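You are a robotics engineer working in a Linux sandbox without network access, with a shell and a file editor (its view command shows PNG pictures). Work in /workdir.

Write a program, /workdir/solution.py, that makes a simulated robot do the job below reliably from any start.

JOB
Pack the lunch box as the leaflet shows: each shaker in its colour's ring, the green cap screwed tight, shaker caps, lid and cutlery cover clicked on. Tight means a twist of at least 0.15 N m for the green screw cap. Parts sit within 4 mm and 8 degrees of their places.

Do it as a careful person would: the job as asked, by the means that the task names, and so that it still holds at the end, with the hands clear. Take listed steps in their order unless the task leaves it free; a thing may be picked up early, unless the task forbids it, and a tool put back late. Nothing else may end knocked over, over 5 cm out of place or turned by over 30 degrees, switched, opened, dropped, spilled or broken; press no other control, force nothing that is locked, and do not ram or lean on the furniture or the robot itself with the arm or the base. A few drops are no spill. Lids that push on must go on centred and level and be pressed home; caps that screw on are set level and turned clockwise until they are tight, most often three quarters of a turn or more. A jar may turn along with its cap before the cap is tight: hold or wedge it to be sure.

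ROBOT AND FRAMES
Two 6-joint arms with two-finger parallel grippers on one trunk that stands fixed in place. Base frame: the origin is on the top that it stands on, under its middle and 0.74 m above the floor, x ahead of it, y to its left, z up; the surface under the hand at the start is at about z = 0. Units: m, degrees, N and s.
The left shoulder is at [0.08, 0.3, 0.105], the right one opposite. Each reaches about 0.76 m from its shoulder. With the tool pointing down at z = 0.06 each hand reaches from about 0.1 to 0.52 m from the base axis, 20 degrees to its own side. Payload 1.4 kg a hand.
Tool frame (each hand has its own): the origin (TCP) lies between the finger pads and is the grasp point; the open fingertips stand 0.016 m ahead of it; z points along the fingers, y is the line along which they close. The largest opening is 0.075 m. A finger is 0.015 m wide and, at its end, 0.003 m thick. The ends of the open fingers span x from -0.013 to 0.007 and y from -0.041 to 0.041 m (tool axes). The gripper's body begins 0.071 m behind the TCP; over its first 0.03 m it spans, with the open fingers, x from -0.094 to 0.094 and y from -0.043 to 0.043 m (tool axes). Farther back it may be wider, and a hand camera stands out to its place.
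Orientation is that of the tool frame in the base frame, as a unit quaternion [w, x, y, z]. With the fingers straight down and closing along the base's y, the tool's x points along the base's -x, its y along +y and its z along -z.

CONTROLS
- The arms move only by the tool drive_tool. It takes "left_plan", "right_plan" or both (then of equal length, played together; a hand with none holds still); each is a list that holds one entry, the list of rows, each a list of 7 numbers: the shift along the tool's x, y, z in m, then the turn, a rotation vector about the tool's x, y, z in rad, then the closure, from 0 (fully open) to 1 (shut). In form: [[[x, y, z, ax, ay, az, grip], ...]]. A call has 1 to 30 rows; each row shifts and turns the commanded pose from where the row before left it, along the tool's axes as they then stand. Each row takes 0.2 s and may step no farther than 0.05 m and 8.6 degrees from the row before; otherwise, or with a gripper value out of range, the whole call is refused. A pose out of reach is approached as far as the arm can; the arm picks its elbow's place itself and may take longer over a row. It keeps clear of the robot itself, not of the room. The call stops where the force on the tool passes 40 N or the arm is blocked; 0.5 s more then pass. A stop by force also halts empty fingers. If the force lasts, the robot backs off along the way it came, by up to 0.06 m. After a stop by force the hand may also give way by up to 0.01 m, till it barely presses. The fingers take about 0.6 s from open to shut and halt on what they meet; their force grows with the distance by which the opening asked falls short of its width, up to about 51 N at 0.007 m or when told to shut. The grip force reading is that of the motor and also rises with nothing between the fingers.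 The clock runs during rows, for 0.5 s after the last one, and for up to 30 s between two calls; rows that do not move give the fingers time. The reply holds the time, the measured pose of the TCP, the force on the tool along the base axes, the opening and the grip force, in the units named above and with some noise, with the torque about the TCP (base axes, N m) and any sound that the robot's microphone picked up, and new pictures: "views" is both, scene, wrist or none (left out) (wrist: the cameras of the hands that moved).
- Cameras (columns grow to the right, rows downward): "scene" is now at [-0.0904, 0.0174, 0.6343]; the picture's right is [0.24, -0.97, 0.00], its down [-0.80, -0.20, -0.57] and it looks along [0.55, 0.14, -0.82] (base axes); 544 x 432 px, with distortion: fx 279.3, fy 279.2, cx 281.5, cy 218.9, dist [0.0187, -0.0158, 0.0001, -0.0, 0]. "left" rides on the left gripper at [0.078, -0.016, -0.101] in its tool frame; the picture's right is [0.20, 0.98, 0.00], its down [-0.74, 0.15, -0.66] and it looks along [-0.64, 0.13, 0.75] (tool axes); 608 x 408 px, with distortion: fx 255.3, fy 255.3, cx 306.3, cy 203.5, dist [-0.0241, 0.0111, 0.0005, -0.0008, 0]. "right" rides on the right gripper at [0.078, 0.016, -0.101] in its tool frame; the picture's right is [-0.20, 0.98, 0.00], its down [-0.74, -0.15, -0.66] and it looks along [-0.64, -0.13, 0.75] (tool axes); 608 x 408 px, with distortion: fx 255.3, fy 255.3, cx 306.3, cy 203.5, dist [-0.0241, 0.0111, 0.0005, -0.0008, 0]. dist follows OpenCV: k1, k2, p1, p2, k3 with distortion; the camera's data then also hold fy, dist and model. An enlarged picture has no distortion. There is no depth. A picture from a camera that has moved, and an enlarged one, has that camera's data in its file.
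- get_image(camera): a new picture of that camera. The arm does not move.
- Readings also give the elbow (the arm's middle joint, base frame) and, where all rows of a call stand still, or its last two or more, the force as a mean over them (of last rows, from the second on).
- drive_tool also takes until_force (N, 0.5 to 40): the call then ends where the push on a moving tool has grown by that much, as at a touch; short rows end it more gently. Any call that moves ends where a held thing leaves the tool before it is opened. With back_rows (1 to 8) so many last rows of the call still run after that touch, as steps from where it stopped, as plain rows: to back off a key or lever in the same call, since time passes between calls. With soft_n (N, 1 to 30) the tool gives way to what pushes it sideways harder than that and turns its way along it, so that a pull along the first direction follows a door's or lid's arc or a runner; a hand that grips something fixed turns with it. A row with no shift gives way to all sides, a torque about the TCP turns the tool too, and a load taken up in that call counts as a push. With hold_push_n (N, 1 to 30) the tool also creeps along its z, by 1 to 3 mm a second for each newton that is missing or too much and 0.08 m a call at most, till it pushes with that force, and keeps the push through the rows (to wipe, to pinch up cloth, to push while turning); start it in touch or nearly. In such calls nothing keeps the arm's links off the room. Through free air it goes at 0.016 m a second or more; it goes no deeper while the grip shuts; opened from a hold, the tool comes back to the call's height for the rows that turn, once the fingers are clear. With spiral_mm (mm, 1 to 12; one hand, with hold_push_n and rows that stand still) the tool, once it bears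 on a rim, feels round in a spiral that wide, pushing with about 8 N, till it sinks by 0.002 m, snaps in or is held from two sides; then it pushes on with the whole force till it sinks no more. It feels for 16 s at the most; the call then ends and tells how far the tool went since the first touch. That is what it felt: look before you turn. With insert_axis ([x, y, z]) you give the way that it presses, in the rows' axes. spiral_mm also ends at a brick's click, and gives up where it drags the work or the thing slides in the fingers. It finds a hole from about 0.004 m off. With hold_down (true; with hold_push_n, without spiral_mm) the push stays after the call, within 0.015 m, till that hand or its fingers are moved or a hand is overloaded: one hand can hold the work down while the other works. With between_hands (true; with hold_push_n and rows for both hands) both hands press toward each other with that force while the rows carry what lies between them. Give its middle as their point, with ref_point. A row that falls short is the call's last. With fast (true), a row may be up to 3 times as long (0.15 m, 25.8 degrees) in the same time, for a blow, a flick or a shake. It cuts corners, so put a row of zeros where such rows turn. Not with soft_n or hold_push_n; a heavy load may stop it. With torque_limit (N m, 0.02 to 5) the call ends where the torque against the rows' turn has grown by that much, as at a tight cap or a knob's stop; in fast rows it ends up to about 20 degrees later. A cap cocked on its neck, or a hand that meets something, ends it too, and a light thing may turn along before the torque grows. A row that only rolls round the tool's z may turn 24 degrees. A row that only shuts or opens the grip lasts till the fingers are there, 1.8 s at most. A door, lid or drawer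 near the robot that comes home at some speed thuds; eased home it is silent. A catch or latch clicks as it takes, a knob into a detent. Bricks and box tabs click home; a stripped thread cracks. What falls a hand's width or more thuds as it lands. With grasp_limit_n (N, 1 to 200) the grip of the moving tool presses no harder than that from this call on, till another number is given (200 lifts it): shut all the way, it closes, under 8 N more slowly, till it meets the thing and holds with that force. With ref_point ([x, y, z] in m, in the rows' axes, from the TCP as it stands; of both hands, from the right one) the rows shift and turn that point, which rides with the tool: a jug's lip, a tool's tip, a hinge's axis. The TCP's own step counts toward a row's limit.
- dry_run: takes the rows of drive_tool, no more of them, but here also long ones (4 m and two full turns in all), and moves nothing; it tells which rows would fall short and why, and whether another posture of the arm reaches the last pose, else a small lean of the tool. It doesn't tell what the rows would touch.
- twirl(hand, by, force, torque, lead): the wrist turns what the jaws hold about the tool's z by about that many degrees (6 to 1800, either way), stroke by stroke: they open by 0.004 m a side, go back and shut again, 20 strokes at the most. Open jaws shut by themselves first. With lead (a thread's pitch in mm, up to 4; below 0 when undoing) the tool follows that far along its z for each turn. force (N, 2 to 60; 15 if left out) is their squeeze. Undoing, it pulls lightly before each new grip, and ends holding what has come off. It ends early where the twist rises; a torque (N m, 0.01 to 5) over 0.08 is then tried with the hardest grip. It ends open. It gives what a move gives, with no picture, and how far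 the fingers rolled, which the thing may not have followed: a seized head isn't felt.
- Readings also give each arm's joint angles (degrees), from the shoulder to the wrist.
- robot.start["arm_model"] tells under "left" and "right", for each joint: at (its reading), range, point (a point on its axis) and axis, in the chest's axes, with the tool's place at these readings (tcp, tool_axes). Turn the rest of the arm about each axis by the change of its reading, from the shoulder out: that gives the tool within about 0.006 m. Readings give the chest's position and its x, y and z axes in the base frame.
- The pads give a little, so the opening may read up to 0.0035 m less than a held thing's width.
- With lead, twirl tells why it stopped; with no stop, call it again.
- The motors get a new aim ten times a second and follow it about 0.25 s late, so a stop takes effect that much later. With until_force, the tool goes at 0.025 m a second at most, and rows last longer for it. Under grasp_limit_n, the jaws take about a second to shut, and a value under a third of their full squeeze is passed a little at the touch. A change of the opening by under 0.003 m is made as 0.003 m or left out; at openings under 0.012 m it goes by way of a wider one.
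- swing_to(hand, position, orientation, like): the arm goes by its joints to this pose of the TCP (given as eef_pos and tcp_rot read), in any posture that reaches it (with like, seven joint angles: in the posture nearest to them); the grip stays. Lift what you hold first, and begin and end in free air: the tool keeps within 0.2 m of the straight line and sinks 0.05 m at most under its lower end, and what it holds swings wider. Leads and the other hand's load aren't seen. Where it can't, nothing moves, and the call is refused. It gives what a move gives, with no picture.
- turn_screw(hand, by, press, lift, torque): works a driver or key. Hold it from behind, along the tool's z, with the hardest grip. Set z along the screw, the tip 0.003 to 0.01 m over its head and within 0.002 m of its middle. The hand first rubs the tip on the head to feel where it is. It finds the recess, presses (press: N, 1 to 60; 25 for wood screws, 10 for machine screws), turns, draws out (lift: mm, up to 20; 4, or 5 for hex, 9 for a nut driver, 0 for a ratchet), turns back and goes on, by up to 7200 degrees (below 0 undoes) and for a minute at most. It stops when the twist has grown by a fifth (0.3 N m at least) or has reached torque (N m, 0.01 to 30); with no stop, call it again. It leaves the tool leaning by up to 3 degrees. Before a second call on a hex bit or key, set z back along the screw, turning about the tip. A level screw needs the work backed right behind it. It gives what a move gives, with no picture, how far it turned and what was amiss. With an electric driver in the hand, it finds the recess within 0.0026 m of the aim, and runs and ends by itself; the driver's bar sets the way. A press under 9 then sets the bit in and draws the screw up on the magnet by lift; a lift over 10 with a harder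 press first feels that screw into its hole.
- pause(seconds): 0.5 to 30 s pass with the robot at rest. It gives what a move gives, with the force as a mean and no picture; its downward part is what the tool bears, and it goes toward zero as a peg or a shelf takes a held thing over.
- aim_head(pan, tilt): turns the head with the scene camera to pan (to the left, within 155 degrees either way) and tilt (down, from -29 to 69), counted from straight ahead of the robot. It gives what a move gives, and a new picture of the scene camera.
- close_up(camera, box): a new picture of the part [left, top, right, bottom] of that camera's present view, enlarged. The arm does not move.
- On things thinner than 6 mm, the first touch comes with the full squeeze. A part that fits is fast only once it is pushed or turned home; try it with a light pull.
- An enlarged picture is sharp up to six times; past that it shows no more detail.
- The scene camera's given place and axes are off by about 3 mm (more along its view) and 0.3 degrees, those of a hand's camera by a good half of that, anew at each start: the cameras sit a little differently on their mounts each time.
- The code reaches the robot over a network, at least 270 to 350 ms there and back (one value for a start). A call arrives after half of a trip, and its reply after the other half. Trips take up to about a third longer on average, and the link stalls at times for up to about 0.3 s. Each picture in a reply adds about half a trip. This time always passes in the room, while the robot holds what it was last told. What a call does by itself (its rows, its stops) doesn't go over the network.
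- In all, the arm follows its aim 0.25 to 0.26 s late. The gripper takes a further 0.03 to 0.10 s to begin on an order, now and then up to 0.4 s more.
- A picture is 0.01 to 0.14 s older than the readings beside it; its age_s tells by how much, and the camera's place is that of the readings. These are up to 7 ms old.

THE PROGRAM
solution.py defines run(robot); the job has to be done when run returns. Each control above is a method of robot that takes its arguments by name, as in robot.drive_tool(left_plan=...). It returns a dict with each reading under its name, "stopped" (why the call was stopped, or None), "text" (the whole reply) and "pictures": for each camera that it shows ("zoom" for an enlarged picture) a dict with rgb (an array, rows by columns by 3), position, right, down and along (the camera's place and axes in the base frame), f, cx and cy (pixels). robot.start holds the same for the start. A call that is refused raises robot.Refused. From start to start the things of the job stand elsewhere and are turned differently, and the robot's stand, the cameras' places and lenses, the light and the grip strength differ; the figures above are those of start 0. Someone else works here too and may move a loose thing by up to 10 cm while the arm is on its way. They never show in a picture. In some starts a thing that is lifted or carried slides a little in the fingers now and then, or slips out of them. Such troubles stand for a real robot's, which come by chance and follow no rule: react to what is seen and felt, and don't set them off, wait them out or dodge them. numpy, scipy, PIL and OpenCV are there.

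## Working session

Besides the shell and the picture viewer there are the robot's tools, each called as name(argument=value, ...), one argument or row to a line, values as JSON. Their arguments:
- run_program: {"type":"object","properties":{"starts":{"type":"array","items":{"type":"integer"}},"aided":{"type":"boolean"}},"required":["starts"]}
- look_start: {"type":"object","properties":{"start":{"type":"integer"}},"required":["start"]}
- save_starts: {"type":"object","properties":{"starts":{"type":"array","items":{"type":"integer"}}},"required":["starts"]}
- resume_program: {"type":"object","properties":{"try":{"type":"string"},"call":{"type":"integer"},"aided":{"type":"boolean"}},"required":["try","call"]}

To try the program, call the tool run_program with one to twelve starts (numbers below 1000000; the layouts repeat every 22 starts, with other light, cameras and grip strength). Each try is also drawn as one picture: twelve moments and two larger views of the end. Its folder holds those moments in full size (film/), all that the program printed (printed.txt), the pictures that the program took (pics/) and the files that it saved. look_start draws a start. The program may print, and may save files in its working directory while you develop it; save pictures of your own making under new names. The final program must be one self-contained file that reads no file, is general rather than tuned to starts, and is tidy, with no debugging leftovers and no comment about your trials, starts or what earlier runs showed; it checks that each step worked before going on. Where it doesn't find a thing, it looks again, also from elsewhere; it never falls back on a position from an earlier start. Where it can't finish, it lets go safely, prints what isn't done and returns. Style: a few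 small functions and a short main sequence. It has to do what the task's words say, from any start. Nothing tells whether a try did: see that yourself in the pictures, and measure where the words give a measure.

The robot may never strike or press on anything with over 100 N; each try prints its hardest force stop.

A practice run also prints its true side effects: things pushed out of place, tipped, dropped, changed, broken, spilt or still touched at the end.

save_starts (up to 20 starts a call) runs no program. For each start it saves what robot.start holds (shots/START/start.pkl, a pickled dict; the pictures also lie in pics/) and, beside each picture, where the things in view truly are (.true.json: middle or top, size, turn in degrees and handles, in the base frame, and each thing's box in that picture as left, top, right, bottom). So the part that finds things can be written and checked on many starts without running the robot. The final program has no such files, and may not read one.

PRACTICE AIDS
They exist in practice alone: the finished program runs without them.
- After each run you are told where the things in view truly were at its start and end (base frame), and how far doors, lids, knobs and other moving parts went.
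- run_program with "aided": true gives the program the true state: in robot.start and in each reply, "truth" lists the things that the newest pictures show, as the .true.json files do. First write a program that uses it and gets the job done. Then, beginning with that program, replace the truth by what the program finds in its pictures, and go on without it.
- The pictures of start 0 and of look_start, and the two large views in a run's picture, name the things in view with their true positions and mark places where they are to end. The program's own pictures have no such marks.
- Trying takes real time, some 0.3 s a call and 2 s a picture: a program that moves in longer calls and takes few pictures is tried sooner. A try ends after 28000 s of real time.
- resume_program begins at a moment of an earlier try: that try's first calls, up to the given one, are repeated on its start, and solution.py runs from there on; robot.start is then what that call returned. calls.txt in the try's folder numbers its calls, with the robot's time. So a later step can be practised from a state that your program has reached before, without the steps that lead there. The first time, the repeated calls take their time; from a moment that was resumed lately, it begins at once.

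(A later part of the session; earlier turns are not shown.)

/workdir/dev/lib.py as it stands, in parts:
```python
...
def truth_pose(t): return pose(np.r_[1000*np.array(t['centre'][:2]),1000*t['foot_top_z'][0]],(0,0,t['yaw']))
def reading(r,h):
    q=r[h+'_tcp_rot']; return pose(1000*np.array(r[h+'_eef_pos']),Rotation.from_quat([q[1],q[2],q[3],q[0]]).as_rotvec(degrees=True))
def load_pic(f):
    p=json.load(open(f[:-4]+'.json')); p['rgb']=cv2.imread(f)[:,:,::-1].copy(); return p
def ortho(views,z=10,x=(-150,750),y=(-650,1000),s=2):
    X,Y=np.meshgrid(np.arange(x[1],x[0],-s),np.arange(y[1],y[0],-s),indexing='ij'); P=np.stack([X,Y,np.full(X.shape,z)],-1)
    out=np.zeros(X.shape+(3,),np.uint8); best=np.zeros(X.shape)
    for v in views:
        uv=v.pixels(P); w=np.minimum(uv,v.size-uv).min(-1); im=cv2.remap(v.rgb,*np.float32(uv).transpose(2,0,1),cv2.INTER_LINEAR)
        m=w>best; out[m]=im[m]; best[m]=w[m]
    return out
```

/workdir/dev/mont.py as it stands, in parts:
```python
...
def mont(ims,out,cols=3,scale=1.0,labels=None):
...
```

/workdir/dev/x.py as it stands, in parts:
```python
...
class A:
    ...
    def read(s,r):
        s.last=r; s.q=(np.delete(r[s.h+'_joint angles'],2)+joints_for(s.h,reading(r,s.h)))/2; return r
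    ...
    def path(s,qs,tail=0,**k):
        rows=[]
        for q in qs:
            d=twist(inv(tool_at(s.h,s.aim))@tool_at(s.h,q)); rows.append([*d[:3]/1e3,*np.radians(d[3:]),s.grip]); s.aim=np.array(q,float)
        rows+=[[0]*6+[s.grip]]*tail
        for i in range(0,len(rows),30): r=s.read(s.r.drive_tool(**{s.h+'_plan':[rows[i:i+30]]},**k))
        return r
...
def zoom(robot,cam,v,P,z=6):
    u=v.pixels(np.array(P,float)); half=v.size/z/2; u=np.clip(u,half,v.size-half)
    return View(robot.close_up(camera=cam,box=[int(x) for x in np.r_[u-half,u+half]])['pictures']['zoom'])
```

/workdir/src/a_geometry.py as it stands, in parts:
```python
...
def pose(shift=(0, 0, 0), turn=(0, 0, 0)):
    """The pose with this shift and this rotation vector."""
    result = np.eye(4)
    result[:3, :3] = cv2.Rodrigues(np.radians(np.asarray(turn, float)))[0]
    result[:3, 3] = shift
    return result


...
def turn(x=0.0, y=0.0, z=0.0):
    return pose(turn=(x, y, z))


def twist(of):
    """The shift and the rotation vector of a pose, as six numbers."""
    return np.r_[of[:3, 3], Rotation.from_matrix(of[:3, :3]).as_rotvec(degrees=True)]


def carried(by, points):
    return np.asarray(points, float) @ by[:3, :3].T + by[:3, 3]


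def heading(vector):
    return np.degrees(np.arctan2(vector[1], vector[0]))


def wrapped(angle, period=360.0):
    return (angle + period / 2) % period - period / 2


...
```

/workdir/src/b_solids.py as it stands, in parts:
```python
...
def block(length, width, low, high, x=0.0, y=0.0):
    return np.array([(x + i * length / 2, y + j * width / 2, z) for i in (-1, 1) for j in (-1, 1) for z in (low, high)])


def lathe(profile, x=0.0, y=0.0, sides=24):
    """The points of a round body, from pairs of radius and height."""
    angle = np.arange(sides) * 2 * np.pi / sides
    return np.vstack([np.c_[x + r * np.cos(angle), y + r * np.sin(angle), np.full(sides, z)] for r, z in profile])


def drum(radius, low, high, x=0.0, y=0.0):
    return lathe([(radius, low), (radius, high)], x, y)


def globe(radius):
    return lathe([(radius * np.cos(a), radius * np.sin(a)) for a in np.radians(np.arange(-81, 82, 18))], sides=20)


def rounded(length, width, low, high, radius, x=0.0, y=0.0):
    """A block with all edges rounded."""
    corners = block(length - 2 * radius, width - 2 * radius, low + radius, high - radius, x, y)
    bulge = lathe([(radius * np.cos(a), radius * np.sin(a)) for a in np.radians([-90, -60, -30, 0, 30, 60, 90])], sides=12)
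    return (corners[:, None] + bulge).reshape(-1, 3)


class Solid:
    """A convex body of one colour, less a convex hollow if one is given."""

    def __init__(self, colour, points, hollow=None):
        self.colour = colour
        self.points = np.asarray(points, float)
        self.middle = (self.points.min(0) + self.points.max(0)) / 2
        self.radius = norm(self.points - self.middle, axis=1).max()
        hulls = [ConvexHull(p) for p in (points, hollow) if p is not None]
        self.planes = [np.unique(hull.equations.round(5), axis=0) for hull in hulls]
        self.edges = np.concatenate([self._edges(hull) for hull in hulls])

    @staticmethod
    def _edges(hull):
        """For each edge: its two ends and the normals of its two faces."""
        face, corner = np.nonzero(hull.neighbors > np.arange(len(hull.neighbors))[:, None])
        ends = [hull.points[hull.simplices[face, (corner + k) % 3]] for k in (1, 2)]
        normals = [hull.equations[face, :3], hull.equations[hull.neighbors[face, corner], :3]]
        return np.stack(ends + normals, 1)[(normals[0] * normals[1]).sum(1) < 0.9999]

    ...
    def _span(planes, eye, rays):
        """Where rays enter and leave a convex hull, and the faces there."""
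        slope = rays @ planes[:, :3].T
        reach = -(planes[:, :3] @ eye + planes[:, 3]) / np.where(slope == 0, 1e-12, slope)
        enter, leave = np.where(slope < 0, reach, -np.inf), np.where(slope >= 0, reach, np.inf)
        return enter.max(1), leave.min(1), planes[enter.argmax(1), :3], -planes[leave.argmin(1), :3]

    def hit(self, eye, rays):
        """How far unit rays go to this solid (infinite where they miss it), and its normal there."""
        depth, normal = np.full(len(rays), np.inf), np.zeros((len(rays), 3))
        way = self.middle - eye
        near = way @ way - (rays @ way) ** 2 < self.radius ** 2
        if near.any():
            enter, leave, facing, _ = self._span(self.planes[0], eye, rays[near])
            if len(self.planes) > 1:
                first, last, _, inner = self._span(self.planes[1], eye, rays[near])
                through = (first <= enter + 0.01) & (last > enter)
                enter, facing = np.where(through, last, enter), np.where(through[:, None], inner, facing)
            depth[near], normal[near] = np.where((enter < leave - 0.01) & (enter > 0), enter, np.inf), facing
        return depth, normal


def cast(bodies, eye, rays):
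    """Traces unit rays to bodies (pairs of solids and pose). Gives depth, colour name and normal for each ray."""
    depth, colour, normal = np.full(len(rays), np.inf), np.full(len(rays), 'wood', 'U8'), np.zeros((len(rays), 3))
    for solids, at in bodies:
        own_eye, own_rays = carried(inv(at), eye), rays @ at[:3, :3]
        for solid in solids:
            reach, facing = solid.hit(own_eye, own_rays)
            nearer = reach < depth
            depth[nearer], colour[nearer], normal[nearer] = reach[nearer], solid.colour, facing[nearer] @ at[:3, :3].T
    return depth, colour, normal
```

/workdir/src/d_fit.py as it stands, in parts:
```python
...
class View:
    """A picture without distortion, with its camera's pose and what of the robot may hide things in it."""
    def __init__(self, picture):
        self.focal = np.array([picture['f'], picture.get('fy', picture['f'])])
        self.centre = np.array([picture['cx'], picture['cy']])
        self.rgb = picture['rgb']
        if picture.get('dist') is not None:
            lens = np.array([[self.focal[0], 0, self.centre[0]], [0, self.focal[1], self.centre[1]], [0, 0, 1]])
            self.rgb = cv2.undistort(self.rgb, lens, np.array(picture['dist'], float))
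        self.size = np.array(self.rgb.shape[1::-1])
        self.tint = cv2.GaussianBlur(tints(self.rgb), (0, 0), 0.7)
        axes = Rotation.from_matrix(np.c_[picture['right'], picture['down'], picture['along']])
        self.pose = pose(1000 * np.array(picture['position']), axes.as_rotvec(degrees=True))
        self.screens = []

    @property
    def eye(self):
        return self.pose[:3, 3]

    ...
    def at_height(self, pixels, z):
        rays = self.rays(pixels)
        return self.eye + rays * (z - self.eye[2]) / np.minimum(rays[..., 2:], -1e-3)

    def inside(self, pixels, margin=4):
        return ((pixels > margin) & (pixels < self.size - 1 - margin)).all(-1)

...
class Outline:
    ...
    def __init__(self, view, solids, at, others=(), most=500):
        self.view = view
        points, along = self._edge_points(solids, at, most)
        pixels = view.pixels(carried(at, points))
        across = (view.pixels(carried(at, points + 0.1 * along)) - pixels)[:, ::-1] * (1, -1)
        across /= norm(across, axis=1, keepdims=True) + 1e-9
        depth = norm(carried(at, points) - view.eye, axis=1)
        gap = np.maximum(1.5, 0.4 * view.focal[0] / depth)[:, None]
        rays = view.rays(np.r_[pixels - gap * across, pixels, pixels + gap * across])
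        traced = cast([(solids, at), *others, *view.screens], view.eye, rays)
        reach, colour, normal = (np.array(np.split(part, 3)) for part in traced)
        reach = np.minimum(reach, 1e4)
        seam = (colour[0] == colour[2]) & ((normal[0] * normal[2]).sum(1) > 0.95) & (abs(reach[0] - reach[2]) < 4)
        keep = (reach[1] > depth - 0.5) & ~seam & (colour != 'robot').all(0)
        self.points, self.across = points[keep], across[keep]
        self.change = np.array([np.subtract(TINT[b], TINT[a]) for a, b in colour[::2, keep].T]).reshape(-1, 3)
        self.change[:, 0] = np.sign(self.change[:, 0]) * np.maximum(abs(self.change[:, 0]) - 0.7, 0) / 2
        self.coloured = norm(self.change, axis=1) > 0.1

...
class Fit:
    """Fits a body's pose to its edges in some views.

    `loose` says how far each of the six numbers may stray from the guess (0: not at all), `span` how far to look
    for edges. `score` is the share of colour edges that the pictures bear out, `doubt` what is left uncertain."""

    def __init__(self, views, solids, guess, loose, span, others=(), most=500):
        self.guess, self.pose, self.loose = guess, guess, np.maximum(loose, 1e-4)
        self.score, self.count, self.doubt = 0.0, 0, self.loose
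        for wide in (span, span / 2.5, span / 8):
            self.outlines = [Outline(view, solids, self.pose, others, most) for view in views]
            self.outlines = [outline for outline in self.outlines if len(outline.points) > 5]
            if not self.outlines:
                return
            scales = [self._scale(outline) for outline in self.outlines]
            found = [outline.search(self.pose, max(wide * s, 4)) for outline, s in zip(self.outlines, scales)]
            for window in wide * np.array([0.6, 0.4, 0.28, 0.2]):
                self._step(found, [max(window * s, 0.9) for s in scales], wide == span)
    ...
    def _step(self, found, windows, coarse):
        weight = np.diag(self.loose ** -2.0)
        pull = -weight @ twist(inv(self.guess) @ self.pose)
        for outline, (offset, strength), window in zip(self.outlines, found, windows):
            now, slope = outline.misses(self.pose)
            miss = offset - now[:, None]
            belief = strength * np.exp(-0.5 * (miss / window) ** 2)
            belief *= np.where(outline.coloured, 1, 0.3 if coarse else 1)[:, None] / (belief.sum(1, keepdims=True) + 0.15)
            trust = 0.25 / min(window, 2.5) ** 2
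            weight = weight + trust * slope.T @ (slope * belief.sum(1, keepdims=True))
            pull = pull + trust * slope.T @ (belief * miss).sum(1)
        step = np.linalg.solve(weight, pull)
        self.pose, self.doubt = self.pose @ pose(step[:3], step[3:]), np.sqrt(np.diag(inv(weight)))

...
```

View /workdir/tmp/a.png

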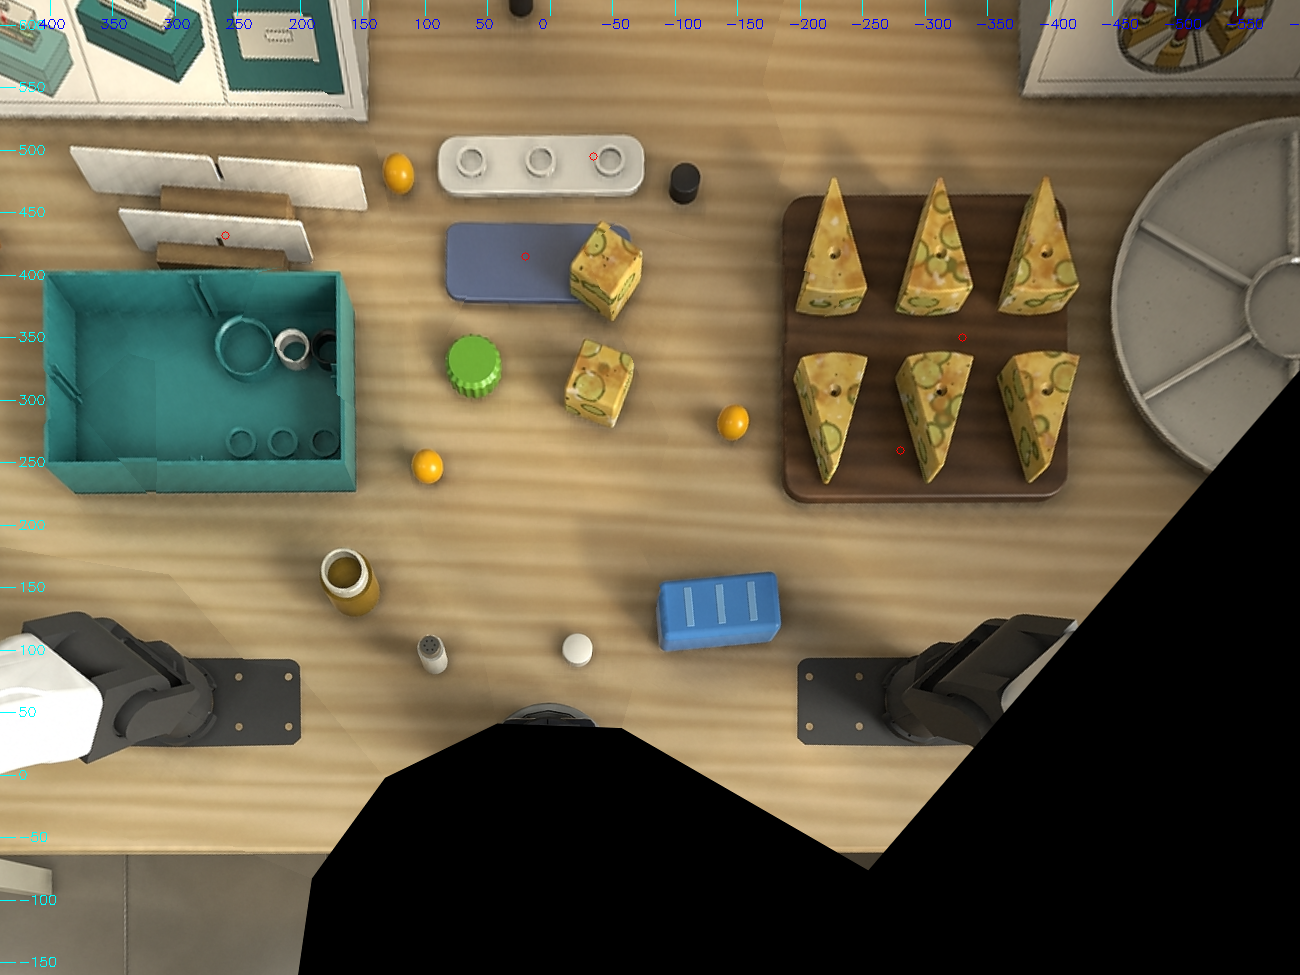

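```bash
cd /workdir; cp src/c_parts.py tmp/c_parts_param.py
python3 - <<'E'
s=open('src/b_solids.py').read()
s=s.replace('''    """A convex body of one colour, less a convex hollow if one is given."""''','''    """A convex body of one colour, less a convex hollow that opens where it meets the body's faces."""''')
s=s.replace('''        self.edges = np.concatenate([self._edges(hull) for hull in hulls])
''','''        self.edges = np.concatenate([self._edges(hull) for hull in hulls])
        if hollow is not None:
            outer, inner = self.planes
            self.planes[1] = inner[norm(inner[:, None] - outer, axis=2).min(1) > 1e-3]
''')
s=s.replace('''        return depth, normal


def cast''','''        return depth, normal

    def distance(self, points):
        """How far points lie outside this solid, at the least."""
        outside = [(points @ planes[:, :3].T + planes[:, 3]).max(-1) for planes in self.planes]
        return outside[0] if len(outside) == 1 else np.maximum(outside[0], -outside[1])

    def rim(self, count):
        """Points round the footprint: their places, their outward normals, and the solid's bottom and top there."""
        corners = self.points[ConvexHull(self.points[:, :2]).vertices, :2]
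        sides = np.roll(corners, -1, 0) - corners
        lengths = norm(sides, axis=1)
        ends = np.sqrt(lengths).cumsum()
        mark = (np.arange(count) + 0.5) * ends[-1] / count
        side = np.searchsorted(ends, mark)
        places = corners[side] + sides[side] * (1 - (ends[side] - mark) / np.sqrt(lengths[side]))[:, None]
        normals = sides[side, ::-1] * (1, -1) / lengths[side, None]
        spans = [self._span(self.planes[0], np.r_[point, 0], np.array([[0, 0, 1.0]]))[:2] for point in places - 1.2 * normals]
        return places, normals, np.array(spans)[..., 0]


def cast''')
s+='''

def clearance(points, margins, bodies):
    """For each set of points: how far all of them keep from the table and from the bodies, beyond their margins."""
    gaps = points[..., 2] - margins + 8
    for solids, at in bodies:
        for solid in solids:
            near = ((points - carried(at, solid.middle)) ** 2).sum(-1) < (solid.radius + margins + 20) ** 2
            if near.any():
                apart = solid.distance(carried(inv(at), points[near])) - np.broadcast_to(margins, near.shape)[near]
                gaps[near] = np.minimum(gaps[near], apart)
    return np.minimum(gaps.min(-1), 20)
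'''
open('src/b_solids.py','w').write(s)
E
cat > src/c_parts.py <<'E'
# ---------------------------------------------------------------- parts

# For each colour: its tint less that of the table's wood, and how much that varies.
COLOURS = {
    'wood': ((0, 0, 0), (0.45, 0.04, 0.06)),
    'teal': ((-0.5, -0.85, 0.27), (0.6, 0.22, 0.08)),
    'white': ((0.25, -0.12, 0.21), (0.3, 0.04, 0.05)),
    'black': ((-1.3, -0.08, 0.17), (0.3, 0.1, 0.1)),
    'steel': ((-0.27, -0.11, 0.18), (0.2, 0.04, 0.05)),
    'green': ((-0.33, -0.55, -0.65), (0.4, 0.12, 0.2)),
    'orange': ((-0.29, 0.43, -0.58), (0.4, 0.08, 0.2)),
    'tomato': ((-0.33, 0.18, -1.2), (0.4, 0.06, 0.3)),
    'blue': ((-0.15, -0.62, 0.65), (0.4, 0.14, 0.12)),
    'yellow': ((-0.1, 0.02, -0.39), (0.3, 0.1, 0.11)),
    'amber': ((-0.69, 0.1, -0.6), (0.3, 0.05, 0.18)),
    'slate': ((-0.23, -0.21, 0.47), (0.35, 0.06, 0.06)),
    'walnut': ((-1.0, 0.18, -0.15), (0.3, 0.06, 0.08)),
    'oak': ((-0.4, 0.06, -0.12), (0.3, 0.05, 0.08)),
    'robot': ((-1.2, -0.1, 0.2), (0.4, 0.1, 0.1)),
}


class Kind:
    """A kind of thing, with its origin under its middle and x along its length.

    It looks the same after a turn by `period` (0: round). The first `telling` solids are those to search for, in
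    steps of `step`. The fingers close along y on `width` with `force`, at one of the `holds` along x, and reach
    down to the height `tips`."""

    def __init__(self, solids, period, step, telling=1, width=0, tips=0, holds=(0,), force=25):
        self.solids, self.period, self.step = solids, period, step
        self.width, self.tips, self.holds, self.force = width, tips, holds, force
        self.rims = [(solid.colour, *solid.rim(32 // telling)) for solid in solids[:telling]]
        self.points = np.concatenate([solid.points for solid in solids])
        self.radius, self.height = norm(self.points[:, :2], axis=1).max(), self.points[:, 2].max()


def ring(colour, outer, inner, top, x, y):
    return Solid(colour, drum(outer, FLOOR, top, x, y), drum(inner, FLOOR, top, x, y))


def shaker(colour):
    solids = [Solid(colour, drum(10, 0, 36)), Solid('steel', drum(8, 36, 43))]
    return Kind(solids, 0, 2.5, 2, width=20, tips=22)


def shaker_cap(colour):
    return Kind([Solid(colour, drum(12, 0, 12))], 0, 2.5, width=24, tips=2.5)


def cutlery(colour, head):
    solids = [Solid(colour, rounded(92.5, 9, 0, 8, 1.5, -21.25)), Solid(colour, head)]
    return Kind(solids, 360, 3, 2, width=9, tips=1, holds=(-12, 0), force=15)


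def divider(length, notch, holds):
    solids = [Solid('white', block(length, 3, 0, 36), block(4, 3, notch, notch + 18))]
    return Kind(solids, 180, 5, width=3, tips=20, holds=holds)


FLOOR, ROW = 3, 35.75
POT_X, SALT_X, PEPPER_X, SEATS_X = 29, 67, 95, (22.75, 55.75, 88.75)
BOX = Kind([Solid('teal', block(226, 146, 0, 42), block(220, 140, FLOOR, 42)),
            ring('white', 13.5, 10.5, 16, SALT_X, ROW), ring('black', 13.5, 10.5, 16, PEPPER_X, ROW),
            ring('teal', 23.5, 20.5, 13, POT_X, ROW), *(ring('teal', 12, 9, 6, x, -ROW) for x in SEATS_X)], 360, 9, 2)
LID = Kind([Solid('teal', block(233, 153, 0, 25)), Solid('teal', block(150, 56, 25, 39), block(146, 52, 25, 39)),
            Solid('teal', block(146, 2, 25, 34))], 180, 9, width=56, tips=27.5, holds=(0,), force=50)
COVER = Kind([Solid('white', block(157, 63, 0, 9)), Solid('white', block(50, 12, 9, 21))], 180, 5, width=12, tips=11)
LONG_DIVIDER, SHORT_DIVIDER = divider(219, 18, (-45, 45)), divider(139, 0, (-32, 32))
ICE_PACK = Kind([Solid('blue', rounded(92, 46, 0, 36, 4))], 180, 5, width=46, tips=20, force=15)
FRITTATA = Kind([Solid('yellow', rounded(43, 43, 0, 30, 2.5))], 90, 4, width=43, tips=16, force=3)
TOMATO = Kind([Solid('tomato', globe(12) + (0, 0, 12))], 0, 2.5, width=24, tips=6, force=3)
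POT = Kind([Solid('amber', drum(20, 0, 34)), Solid('white', drum(17.5, 34, 44), drum(14.5, 34, 44))], 0, 2.5, 2,
           width=40, tips=20, force=15)
SALT, PEPPER, WHITE_CAP, BLACK_CAP = shaker('white'), shaker('black'), shaker_cap('white'), shaker_cap('black')
GREEN_CAP = Kind([Solid('green', lathe([(21.2, 0), (21.2, 11.5), (18, 15)]))], 0, 3, width=43, tips=2.5)
SPOON = cutlery('green', drum(10, 2, 5) * (2.15, 1, 1) + (46, 0, 0))
FORK = cutlery('orange', np.r_[block(30, 20, 0, 3, 52.5), block(1, 9, 0, 3, 25.5)])

LEAFLET = Kind([Solid('teal', carried(turn(y=30), block(0.6, 94.5, 13, 75, -0.3, -150))),
                Solid('white', [(x, y, z) for x, z in ((0, 0), (151, 262), (186, 0)) for y in (-213, 213)])], 360, 8)
BOARD = Kind([Solid('walnut', block(240, 226, 0, 10)), Solid('yellow', block(214, 200, 10, 40))], 180, 9)
TRAY = Kind([Solid('slate', block(146, 62, 0, 6))], 180, 6)
DISH = Kind([Solid('white', block(163, 46, 0, 6))], 180, 5)
RACK = Kind([Solid('oak', block(100, 15, -6, 13, 0, y)) for y in (-53, -35, -9, 9)], 360, 5)
REST = Kind([Solid('oak', block(10, 86, -12, 0, x, 26)) for x in (-42, 42)], 360, 5)
E
python3 - <<'E'
s=open('/workdir/src/d_fit.py').read()
s=s.replace('''        self.screens = []
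''','''        self.screens, self._likeness = [], {}
        self.tint -= self._wood()

    def _wood(self):
        """The tint of the table: the commonest one near that of pale wood."""
        tint = self.tint[::6, ::6].reshape(-1, 3)
        wood = np.array([np.median(tint[:, 0]) + 0.3, 0.17, -0.31])
        for within in (0.13, 0.09, 0.06):
            near = tint[(norm(tint[:, 1:] - wood[1:], axis=1) < within) & (tint[:, 0] > wood[0] - 1)]
            if len(near) > 60:
                wood = np.median(near, 0)
        return wood

    def likeness(self, colour):
        """A picture of how well each pixel matches a colour, from 0 to 100."""
        if colour not in self._likeness:
            tint, spread = np.float32(COLOURS[colour])
            off = cv2.transform(np.square((self.tint - tint) / spread), np.ones((1, 3)))
            self._likeness[colour] = np.uint8(100 / (1 + (off / 6) ** 3))
        return self._likeness[colour]

    def shows(self, colour, points):
        """How well the picture matches a colour at these points, from 0 to 1; not a number outside it."""
        pixels = self.pixels(points)
        column, row = np.moveaxis(np.clip(pixels + 0.5, 0, self.size - 1).astype(int), -1, 0)
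        return np.where(self.inside(pixels, 0), self.likeness(colour)[row, column] / 100, np.nan)
''')
s=s.replace("np.subtract(TINT[b], TINT[a])","np.subtract(COLOURS[b][0], COLOURS[a][0])")
s=s.replace('''    `loose` says how far each of the six numbers may stray from the guess (0: not at all), `span` how far to look
    for edges. `score` is the share of colour edges that the pictures bear out, `doubt` what is left uncertain."""

    def __init__(self, views, solids, guess, loose, span, others=(), most=500):
        self.guess, self.pose, self.loose = guess, guess, np.maximum(loose, 1e-4)
        self.score, self.count, self.doubt = 0.0, 0, self.loose
''','''    `loose` says how far the body may have shifted and turned from the guess, about the pose `pivot` if one is
    given, and `span` how far to look for edges. `score` is the share of colour edges that the pictures bear out,
    `doubt` what is left uncertain."""

    def __init__(self, views, solids, guess, loose, span, others=(), pivot=None, most=500):
        self.guess, self.pose = guess, guess
        self.score, self.count, self.doubt = 0.0, 0, np.maximum(loose, 1e-3)
        lever = np.eye(4) if pivot is None else inv(pivot) @ guess
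        seen = np.array([twist(lever @ pose(d[:3], d[3:]) @ inv(lever)) for d in 0.01 * np.eye(6)]) / 0.01 / self.doubt
        self.prior = seen @ seen.T
''')
s=s.replace("weight = np.diag(self.loose ** -2.0)","weight = self.prior")
open('/workdir/src/d_fit.py','w').write(s)
E
cat > src/f_search.py <<'E'
# ---------------------------------------------------------------- finding things

def rim_match(view, kind, places, z, gap, stride=1):
    """For places (x, y, heading): how well the picture has the kind's colours inside its outline and not outside."""
    angle = np.radians(places[:, 2])
    spin = np.stack([np.cos(angle), np.sin(angle), -np.sin(angle), np.cos(angle)], 1).reshape(-1, 2, 2)
    steps = []
    for colour, points, normals, spans in kind.rims:
        points, normals = points[::stride] @ spin + places[:, None, :2], normals[::stride] @ spin
        far_side = ((points - view.eye[:2]) * normals).sum(2) > 0
        heights = z + np.where(far_side, spans[::stride, 1], spans[::stride, 0])
        inner, outer = (view.shows(colour, np.dstack([points + way * normals, heights])) for way in (-gap, gap))
        steps.append(inner * (1 - 0.9 * outer))
    return np.nan_to_num(np.hstack(steps), nan=0.2).mean(1)


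def candidates(view, kind, z, around, radius, count):
    """The best few places of a kind in one picture, each as its match and its pose."""
    stride = max(1, int(0.6 * kind.step * view.focal[0] / norm(view.eye - np.r_[around[:2], 0])))
    coloured = np.max([view.likeness(rim[0])[::stride, ::stride] for rim in kind.rims], 0) > 50
    spots = view.at_height(np.argwhere(coloured)[:, ::-1] * stride, z + kind.rims[0][3].mean())
    spots[:, :2] = (spots[:, :2] / kind.step).round() * kind.step
    spots = np.unique(spots[norm(spots[:, :2] - around[:2], axis=1) < radius + kind.radius].round(2), axis=0)
    if len(spots):
        ways = spots - view.eye
        spots = spots[cast(view.screens, view.eye, ways / norm(ways, axis=1, keepdims=True))[0] > norm(ways, axis=1)]
    if not len(spots):
        return []
    middle = kind.rims[0][1].mean(0)
    headings = np.arange(0, max(kind.period, 1), np.degrees(1.4 * kind.step / norm(kind.rims[0][1] - middle, axis=1).max()))
    offsets = np.array([np.r_[-turn(z=angle)[:2, :2] @ middle, angle] for angle in headings])
    places = (spots[:, None] * (1, 1, 0) + offsets).reshape(-1, 3)
    for stride, kept in ((4, 1500), (1, 300)):
        batches = np.array_split(places, len(places) // 20000 + 1)
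        match = np.concatenate([rim_match(view, kind, batch, z, kind.step, stride) for batch in batches])
        best = np.argsort(-match)[:kept]
        places, match = places[best], match[best]
    found = []
    for value, (x, y, angle) in zip(match, places):
        if value > 0.25 and len(found) < count and all(norm(at[:2, 3] - (x, y)) > 5 * kind.step for _, at in found):
            found.append((value, pose((x, y, z), (0, 0, angle))))
    return found


def search(views, kind, z, around, radius, count=1, others=()):
    """The likely poses of a kind of thing at a height and near a point, the best first, each with its merit."""
    rough = [(value, at, view) for view in views for value, at in candidates(view, kind, z, around, radius, count + 2)]
    fitted = []
    for _, at, view in sorted(rough, key=lambda item: -item[0])[:3 * count + 4]:
        for guess in (at, at @ turn(z=180)) if kind is BOX else (at,):
            loose = (2 * kind.step, 2 * kind.step, 0, 0, 0, 6 if kind.period else 0)
            fit = Fit([view], kind.solids, guess, loose, 2 * kind.step, others, most=250)
            place = np.r_[fit.pose[:2, 3], heading(fit.pose[:, 0])]
            match = rim_match(view, kind, place[None], z, 1 + 0.4 * kind.step)[0]
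            if norm(place[:2] - around[:2]) < radius:
                fitted.append((np.sqrt(match * fit.score), fit.pose))
    found = []
    for merit, at in sorted(fitted, key=lambda item: -item[0]):
        if all(norm(at[:2, 3] - other[:2, 3]) > 5 * kind.step for _, other in found):
            found.append((merit, at))
    return found
E
cat > tmp/s1.py <<'E'
import sys; sys.path.insert(0,'/workdir/dev')
from lib import *
def tiles(st): return [View(load_pic(f)) for f in sorted(glob.glob('runs/008_start%d/pics/*zoom.png'%st))[:-1]]
K=[('leaflet',LEAFLET,0,1),('board',BOARD,0,1),('tray',TRAY,0,1),('dish',DISH,0,1),('lunch box',BOX,0,1),('lunch box lid',LID,0,1),('cutlery cover',COVER,0,1),('long divider',LONG_DIVIDER,6,1),('short divider',SHORT_DIVIDER,6,1),('travel fork',FORK,12,1),('travel spoon',SPOON,12,1),('ice pack',ICE_PACK,0,1),('frittata square',FRITTATA,0,2),('orange tomato',TOMATO,0,3),('dressing pot',POT,0,1),('salt shaker',SALT,0,1),('pepper shaker',PEPPER,0,1),('green screw cap',GREEN_CAP,0,1),('white shaker cap',WHITE_CAP,0,1),('black shaker cap',BLACK_CAP,0,1)]
out={k[0]:[] for k in K}; T={k[0]:0 for k in K}; R={}
for st in map(int,sys.argv[1:]):
    V=tiles(st); tr=json.load(open('runs/008_start%d/truth.json'%st)); R[st]=[]
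    for name,kind,z,n in K:
        t0=time.time(); F=search(V,kind,z,np.array([250,150]),900,n); T[name]+=time.time()-t0
        if name=='leaflet' and F:
            for v in V: v.screens=[(kind.solids,F[0][1])]
        R[st]+=[(kind,at) for m,at in F[:n]]
        tt=[truth_pose(t) for t in tr if t['name']==name]
        ok=lambda at:'?' if not tt else '' if any(norm(at[:2,3]-t[:2,3])<12 and (not kind.period or abs(wrapped(heading(at[:,0])-heading(t[:,0]),kind.period))<6) for t in tt) else '!'
        out[name].append('%s/%s'%('+'.join('%d%s'%(100*m,ok(at)) for m,at in F[:n]),'%d'%(100*F[n][0]) if len(F)>n else '-'))
    im=ortho(V,0,x=(-150,800),y=(-650,1000),s=3).copy()
    for kind,at in R[st]:
        p=carried(at,kind.points)[:,:2]; h=cv2.convexHull(np.int32(np.c_[(1000-p[:,1])/3,(800-p[:,0])/3])); cv2.polylines(im,[h],True,(255,0,255),1)
    R[st]=im
for k in out: print('%-17s %.2fs'%(k,T[k]/len(R)),' '.join(out[k]))
mont(list(R.values()),'tmp/a.png',3,1,list(R))
E
time python3 tmp/s1.py 1 2 3 5 6 7 9 12 13 14 16 18
```

```text
leaflet           0.42s 43?/40 36?/36 38?/34 37?/29 34?/28 36?/34 38?/25 38?/33 32?/27 33?/27 29?/27 43?/25
board             0.29s 42?/23 49?/29 53?/27 54?/23 47?/27 23?/22 44?/25 56?/42 57?/25 54?/30 43?/24 34?/30
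tray              0.25s 76?/51 66?/38 88?/52 69?/36 34?/34 79?/45 67?/51 73?/44 70?/51 77?/47 70?/46 75?/48
dish              3.27s 64?/60 65?/60 62?/60 64?/53 64?/61 61?/60 69?/68 53?/51 65?/62 58?/55 66?/59 56?/55
lunch box         2.84s 28!/25 29!/27 27!/26 73/33 35!/25 82/23 74/21 67/23 51/35 63/26 26!/25 77/26
lunch box lid     0.34s 86/42 63?/48 60!/52 60!/26 79/60 85/64 97/55 53?/51 60?/50 78/50 54?/47 84/65
cutlery cover     3.34s 94/29 92?/56 96/55 73/47 86?/50 91/49 97/59 51?/50 78?/52 86/39 87?/58 49!/49
long divider      4.22s 54!/49 77/51 70/56 76/52 76/51 65/47 47!/45 68/52 72/47 74/50 75/54 54!/53
short divider     2.66s 73!/48 66!/61 67/65 67!/67 67!/65 65/62 48!/46 68!/51 64!/54 67!/61 69!/64 72!/54
travel fork       0.23s 78/59 80/58 74/56 85/55 79/57 81/63 /- 78/49 78/61 74/62 80/56 /-
travel spoon      0.35s 76/53 76/39 66/48 81/54 69/40 80/22 /- 68/42 79/60 74/46 77!/18 25!/22
ice pack          0.19s 62/53 74/58 63/37 83/49 84/- 79/47 88/51 72/52 48/47 58/45 74/26 70/44
frittata square   0.34s 87+79/53 87+74/51 90+82/48 91+85/53 90+87/49 92+64/52 89+84/54 90+88/45 87+85!/42 89+70/50 87+75/47 85+82/51
orange tomato     0.18s 88+78!+77/48 94+86+81/62 92+89+85/33 98+92+91/39 87+85+75/48 93+88+80!/45 96+93+88/39 88+78+78/40 90+85+68!/27 85+76+73/48 81+80+77/32 98+93+87/34
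dressing pot      1.24s 73/25 71/28 78/28 75/34 73/31 78/28 81/26 76/33 72/33 67/28 70/25 77/26
salt shaker       1.23s 66/30 84/38 80/35 88/32 72/52 73/39 79/41 84/40 84/38 76/32 31!/31 83/39
pepper shaker     0.90s 59/37 70/30 66/35 72/37 68/39 72/31 72/40 67/31 67/38 61/36 30!/29 71/35
green screw cap   0.08s 89/- 90/- 92/- 91/34 86/- 91/29 90/- 93/- 91/28 86/- 90/26 88/30
white shaker cap  1.06s 97/63 90/61 96/57 98/57 85/51 88/57 95/58 94/54 92/55 85/56 84/52 97/60
black shaker cap  0.28s 86?/42 79?/52 93/48 71?/50 69/53 87?/56 82/47 74?/43 71/52 88?/61 86/43 81/53
real	4m49.490s
user	4m47.224s
sys	0m2.132s
```

```bash
cd /workdir; python3 - <<'E'
s=open('src/f_search.py').read()
s=s.replace('''    coloured = np.max([view.likeness(rim[0])[::stride, ::stride] for rim in kind.rims], 0) > 50
''','''    coloured = cv2.dilate(view.likeness(kind.rims[0][0])[::stride, ::stride], np.ones((5, 5))) > 50
''')
s=s.replace('''    spots = np.unique(spots[norm(spots[:, :2] - around[:2], axis=1) < radius + kind.radius].round(2), axis=0)
''','''    near = (norm(spots[:, :2] - around[:2], axis=1) < radius + kind.radius) & within_reach(spots)
    spots = np.unique(spots[near].round(2), axis=0)
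''')
s=s.replace('''def rim_match(''','''def within_reach(points):
    return (np.hypot(points[:, 0] - 60, abs(points[:, 1]) - 300) < 780) & (points[:, 0] > -130)


def rim_match(''')
s=s.replace('''    spin = np.stack([np.cos(angle), np.sin(angle), -np.sin(angle), np.cos(angle)], 1).reshape(-1, 2, 2)
    steps = []
    for colour, points, normals, spans in kind.rims:
        points, normals = points[::stride] @ spin + places[:, None, :2], normals[::stride] @ spin
        far_side = ((points - view.eye[:2]) * normals).sum(2) > 0
        heights = z + np.where(far_side, spans[::stride, 1], spans[::stride, 0])
        inner, outer = (view.shows(colour, np.dstack([points + way * normals, heights])) for way in (-gap, gap))
        steps.append(inner * (1 - 0.9 * outer))
    return np.nan_to_num(np.hstack(steps), nan=0.2).mean(1)
''','''    spin, middle = np.complex64(np.exp(1j * angle))[:, None], np.complex64(places[:, :2] @ (1, 1j))[:, None]
    steps = []
    for colour, points, normals, spans in kind.rims:
        points, normals = (np.complex64(part[::stride] @ (1, 1j)) * spin for part in (points, normals))
        points += middle
        far_side = ((points - complex(*view.eye[:2])) * normals.conj()).real > 0
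        heights = np.where(far_side, *np.float32(z + spans[::stride, ::-1].T))
        probes = (points + way * normals for way in (-gap, gap))
        inner, outer = (view.shows(colour, cv2.merge([probe.real, probe.imag, heights])) for probe in probes)
        steps.append(np.where(np.minimum(inner, outer) < 0, 0.2, inner * (1 - 0.9 * outer)))
    return np.hstack(steps).mean(1)
''')
open('src/f_search.py','w').write(s)
s=open('src/d_fit.py').read()
s=s.replace('''        """How well the picture matches a colour at these points, from 0 to 1; not a number outside it."""
        pixels = self.pixels(points)
        column, row = np.moveaxis(np.clip(pixels + 0.5, 0, self.size - 1).astype(int), -1, 0)
        return np.where(self.inside(pixels, 0), self.likeness(colour)[row, column] / 100, np.nan)
''','''        """How well the picture matches a colour at rows of points, from 0 to 1; -1 outside the picture."""
        local = cv2.transform(np.float32(points), self.lens @ inv(self.pose)[:3])
        depth = np.maximum(local[..., 2], 1e-3)
        found = cv2.remap(self.likeness(colour), local[..., 0] / depth, local[..., 1] / depth, cv2.INTER_NEAREST, borderValue=-100)
        return found / np.float32(100)
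''')
s=s.replace("np.uint8(100 / (1 + (off / 6) ** 3))","np.int16(100 / (1 + (off / 6) ** 3))")
s=s.replace('''        self.rgb = picture['rgb']
        if picture.get('dist') is not None:
            lens = np.array([[self.focal[0], 0, self.centre[0]], [0, self.focal[1], self.centre[1]], [0, 0, 1]])
            self.rgb = cv2.undistort(self.rgb, lens, np.array(picture['dist'], float))
''','''        self.lens = np.array([[self.focal[0], 0, self.centre[0]], [0, self.focal[1], self.centre[1]], [0, 0, 1]])
        self.rgb = picture['rgb']
        if picture.get('dist') is not None:
            self.rgb = cv2.undistort(self.rgb, self.lens, np.array(picture['dist'], float))
''')
open('src/d_fit.py','w').write(s)
E
time python3 tmp/s1.py 1 2 3 5 6 7 9 12 13 14 16 18
```

```text
leaflet           0.29s 66?/40 70?/26 73?/15 76?/29 70?/34 66?/36 75?/14 75?/27 75?/32 61?/33 65?/26 72?/43
board             0.26s 42?/23 49?/29 53?/27 53?/23 47?/25 23?/21 44?/25 56?/42 58?/25 54?/30 43?/28 34?/30
tray              0.23s 76?/51 66?/38 88?/52 69?/41 68?/49 79?/45 67?/51 73?/43 70?/- 77?/47 70?/46 75?/48
dish              0.66s 64?/60 65?/60 62?/60 64?/53 64?/61 61?/60 69?/58 58?/53 65?/62 58?/55 66?/60 63?/56
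lunch box         0.48s 74/26 68/23 27!/21 76/28 60/33 82/23 71/37 67/23 51/29 63/24 70/28 77/30
lunch box lid     0.24s 87/62 80?/52 74/67 80/64 76/60 86/64 97/65 89?/60 67?/60 73/50 56?/54 82/60
cutlery cover     0.64s 94/50 92?/56 96/55 90/47 86?/57 91/55 97/57 95?/56 78?/52 86/64 88?/58 95/59
long divider      0.79s 62/55 77/66 71/58 76/64 76/67 67/62 78/65 69/66 73/65 74/66 75/66 77/67
short divider     0.58s 67/59 66!/64 67/65 67!/67 67!/65 65/63 67!/66 68!/57 66!/64 67!/65 69!/67 69/66
travel fork       0.21s 78/53 80/58 74/56 86/51 79/57 81/62 82/54 78/49 78/61 74/62 79!/58 81/56
travel spoon      0.24s 76/48 76/39 66/48 81/54 69/40 80/24 76/44 68/42 79/60 74/46 77!/25 76/48
ice pack          0.18s 63/53 74/58 63/37 83/49 84/- 79/47 88/51 72/52 48/47 58/45 74/37 70/44
frittata square   0.30s 87+79/53 87+74/51 90+82/48 91+85/53 90+87/48 92+64/52 89+84/49 90+88/45 87+85!/42 89+70/50 87+75/47 85+82/51
orange tomato     0.23s 88+78!+77/48 94+86+81/62 92+89+85/39 98+92+91/39 87+85+75/33 93+88+80!/44 96+93+88/27 87+79+78/40 90+85+68!/27 85+76+73/48 81+80+77/32 98+93+87/34
dressing pot      0.23s 73/24 71/25 78/19 76/- 73/22 78/27 81/28 76/31 73/32 67/28 70/- 77/37
salt shaker       0.72s 66/32 84/38 80/41 88/41 72/52 73/39 79/41 84/40 84/38 76/40 31!/31 83/52
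pepper shaker     0.35s 59/24 71/25 66/27 72/33 68/42 72/27 72/39 67/27 67/42 61/39 25!/25 71/26
green screw cap   0.11s 89/28 90/33 92/34 91/34 86/26 91/32 90/33 93/30 91/28 86/25 90/26 88/33
white shaker cap  0.64s 97/58 90/61 96/57 98/59 85/55 88/57 95/62 94/54 92/55 85/56 84/54 97/60
black shaker cap  0.30s 86?/42 79?/52 93/48 71?/49 69/42 87?/56 82/47 74?/43 71/52 88?/61 86/43 81/51
real	1m37.530s
user	1m37.054s
sys	0m0.444s
```

View /workdir/tmp/a.png

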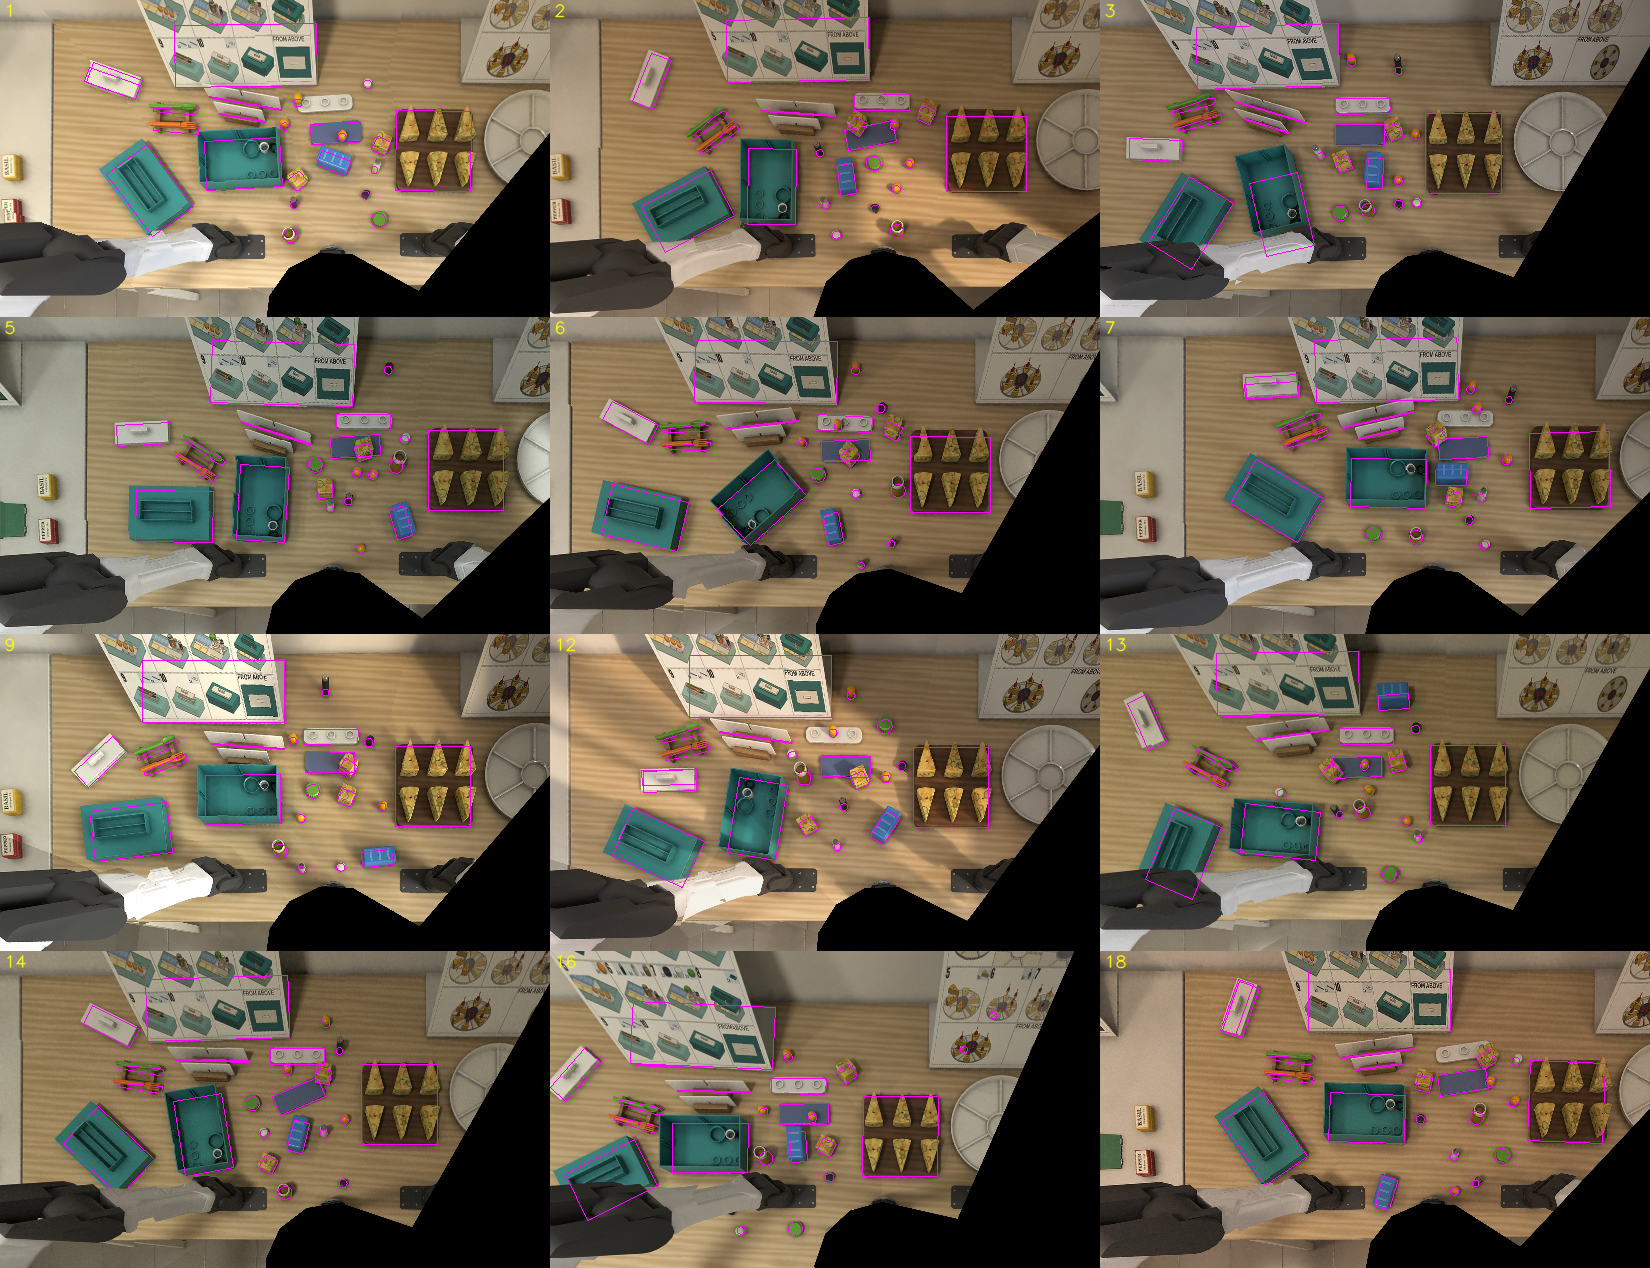

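```bash
cd /workdir
cat runs/011_start8/pics/000_left.json; python3 - <<'E'
import sys; sys.path.insert(0,'/workdir/dev')
from lib import *
for st in range(0,20,3):
    s=pickle.load(open('shots/%d/start.pkl'%st,'rb'))
    print(st,[twist(inv(reading(s,h))@View(s['pictures'][h]).pose) for h in SIDE], s['pictures']['left']['f'])
print({k:v for k,v in s['pictures']['left'].items() if k!='rgb'})
log=pickle.load(open('runs/009_start4/log.pkl','rb'))
for n,a,r in log:
    if n=='note' and a[0] in('until','hold'): print(a[1][:1500]); break
print(list(log[3][2]))
E
```

```text
{"position": [0.3206, 0.279, 0.2191], "right": [-0.2092, 0.9778, -0.0085], "down": [0.738, 0.1636, 0.6547], "along": [0.6416, 0.1308, -0.7558], "f": 255.3, "cx": 306.3, "cy": 203.5, "fy": 255.3, "dist": [-0.0241, 0.0111, 0.0005, -0.0008, 0], "model": "radial", "age_s": 0.121}0 [array([  77.96,  -15.97, -102.07,  -34.33,  -27.98,   74.54]), array([  78.06,   15.42, -101.11,  -29.48,  -36.29,   96.8 ])] 255.3
3 [array([  76.55,  -16.02, -101.94,  -34.29,  -27.95,   74.74]), array([  77.51,   16.67, -100.85,  -29.5 ,  -36.17,   96.77])] 255.3
6 [array([  77.17,  -15.92, -101.96,  -34.33,  -27.98,   74.84]), array([  78.21,   16.75, -101.17,  -29.45,  -36.14,   97.01])] 255.3
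9 [array([  77.17,  -16.42, -102.05,  -34.31,  -27.95,   74.82]), array([  77.28,   16.51, -100.74,  -29.49,  -36.19,   96.83])] 255.3
12 [array([  77.37,  -15.81, -101.45,  -34.29,  -28.09,   74.65]), array([  77.62,   16.56, -100.83,  -29.5 ,  -36.26,   96.74])] 255.3
15 [array([  77.78,  -16.82, -101.94,  -34.45,  -27.93,   74.69]), array([  76.98,   15.91, -100.85,  -29.59,  -36.04,   96.78])] 255.3
18 [array([  77.34,  -16.07, -101.68,  -34.29,  -27.99,   74.69]), array([  78.01,   16.55, -101.26,  -29.5 ,  -36.25,   96.82])] 255.3
{'position': array([0.32, 0.28, 0.22]), 'right': array([-0.2 ,  0.98, -0.01]), 'down': array([0.74, 0.16, 0.65]), 'along': array([ 0.64,  0.12, -0.76]), 'f': 255.3, 'cx': 306.3, 'cy': 203.5, 'fy': 255.3, 'dist': array([-0.02,  0.01,  0.  , -0.  ,  0.  ]), 'model': 'radial', 'age_s': 0.025}
time: 32.3
left_eef_pos: [0.3011, 0.3985, 0.0157]
left_tcp_rot: [0.004, -0.003, 1.0, -0.002]
left_contact_force: [1.1, -0.8, 2.7]
left_moment: [0.01, -0.02, -0.03]
left_opening: 0.0
left_grasp_force: 43.4
left_joint angles: [-19.3, 11.3, 0.0, 117.7, 50.6, 89.7, -18.9]
left_elbow: [0.1279, 0.3241, 0.3641]
right_eef_pos: [0.1643, -0.536, 0.124]
right_tcp_rot: [-0.008, 0.004, 1.0, 0.004]
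right_contact_force: [-0.4, -0.3, 0.1]
right_moment: [0.0, -0.01, 0.01]
right_opening: 0.0751
right_grasp_force: 0.0
right_joint angles: [-57.5, 2.3, 0.0, 102.7, 75.9, 90.6, -57.0]
right_elbow: [0.076, -0.3259, 0.3689]
left joints allow a turn about the tool's z of: [100.0, -140.0]
chest position: [0.0001, -0.0, 0.105]
chest axes: [[1.0, 0.0, 0.0], [0.0, 1.0, 0.0001], [0.0, -0.0001, 1.0]]
head pan, tilt: [-14.0, 56.1]
stopped in row 10 (left hand): the force on the tool changed by as much as was asked; the commanded pose now lies on the row's line, as far along as the tool got
['stopped', 'text', 'time', 'left_eef_pos', 'left_tcp_rot', 'left_contact_force', 'left_mean force', 'left_moment', 'left_opening', 'left_grasp_force', 'left_joint angles', 'left_elbow', 'right_eef_pos', 'right_tcp_rot', 'right_contact_force', 'right_mean force', 'right_moment', 'right_opening', 'right_grasp_force', 'right_joint angles', 'right_elbow', "left joints allow a turn about the tool's z of", 'chest position', 'chest axes', 'head pan, tilt']
```

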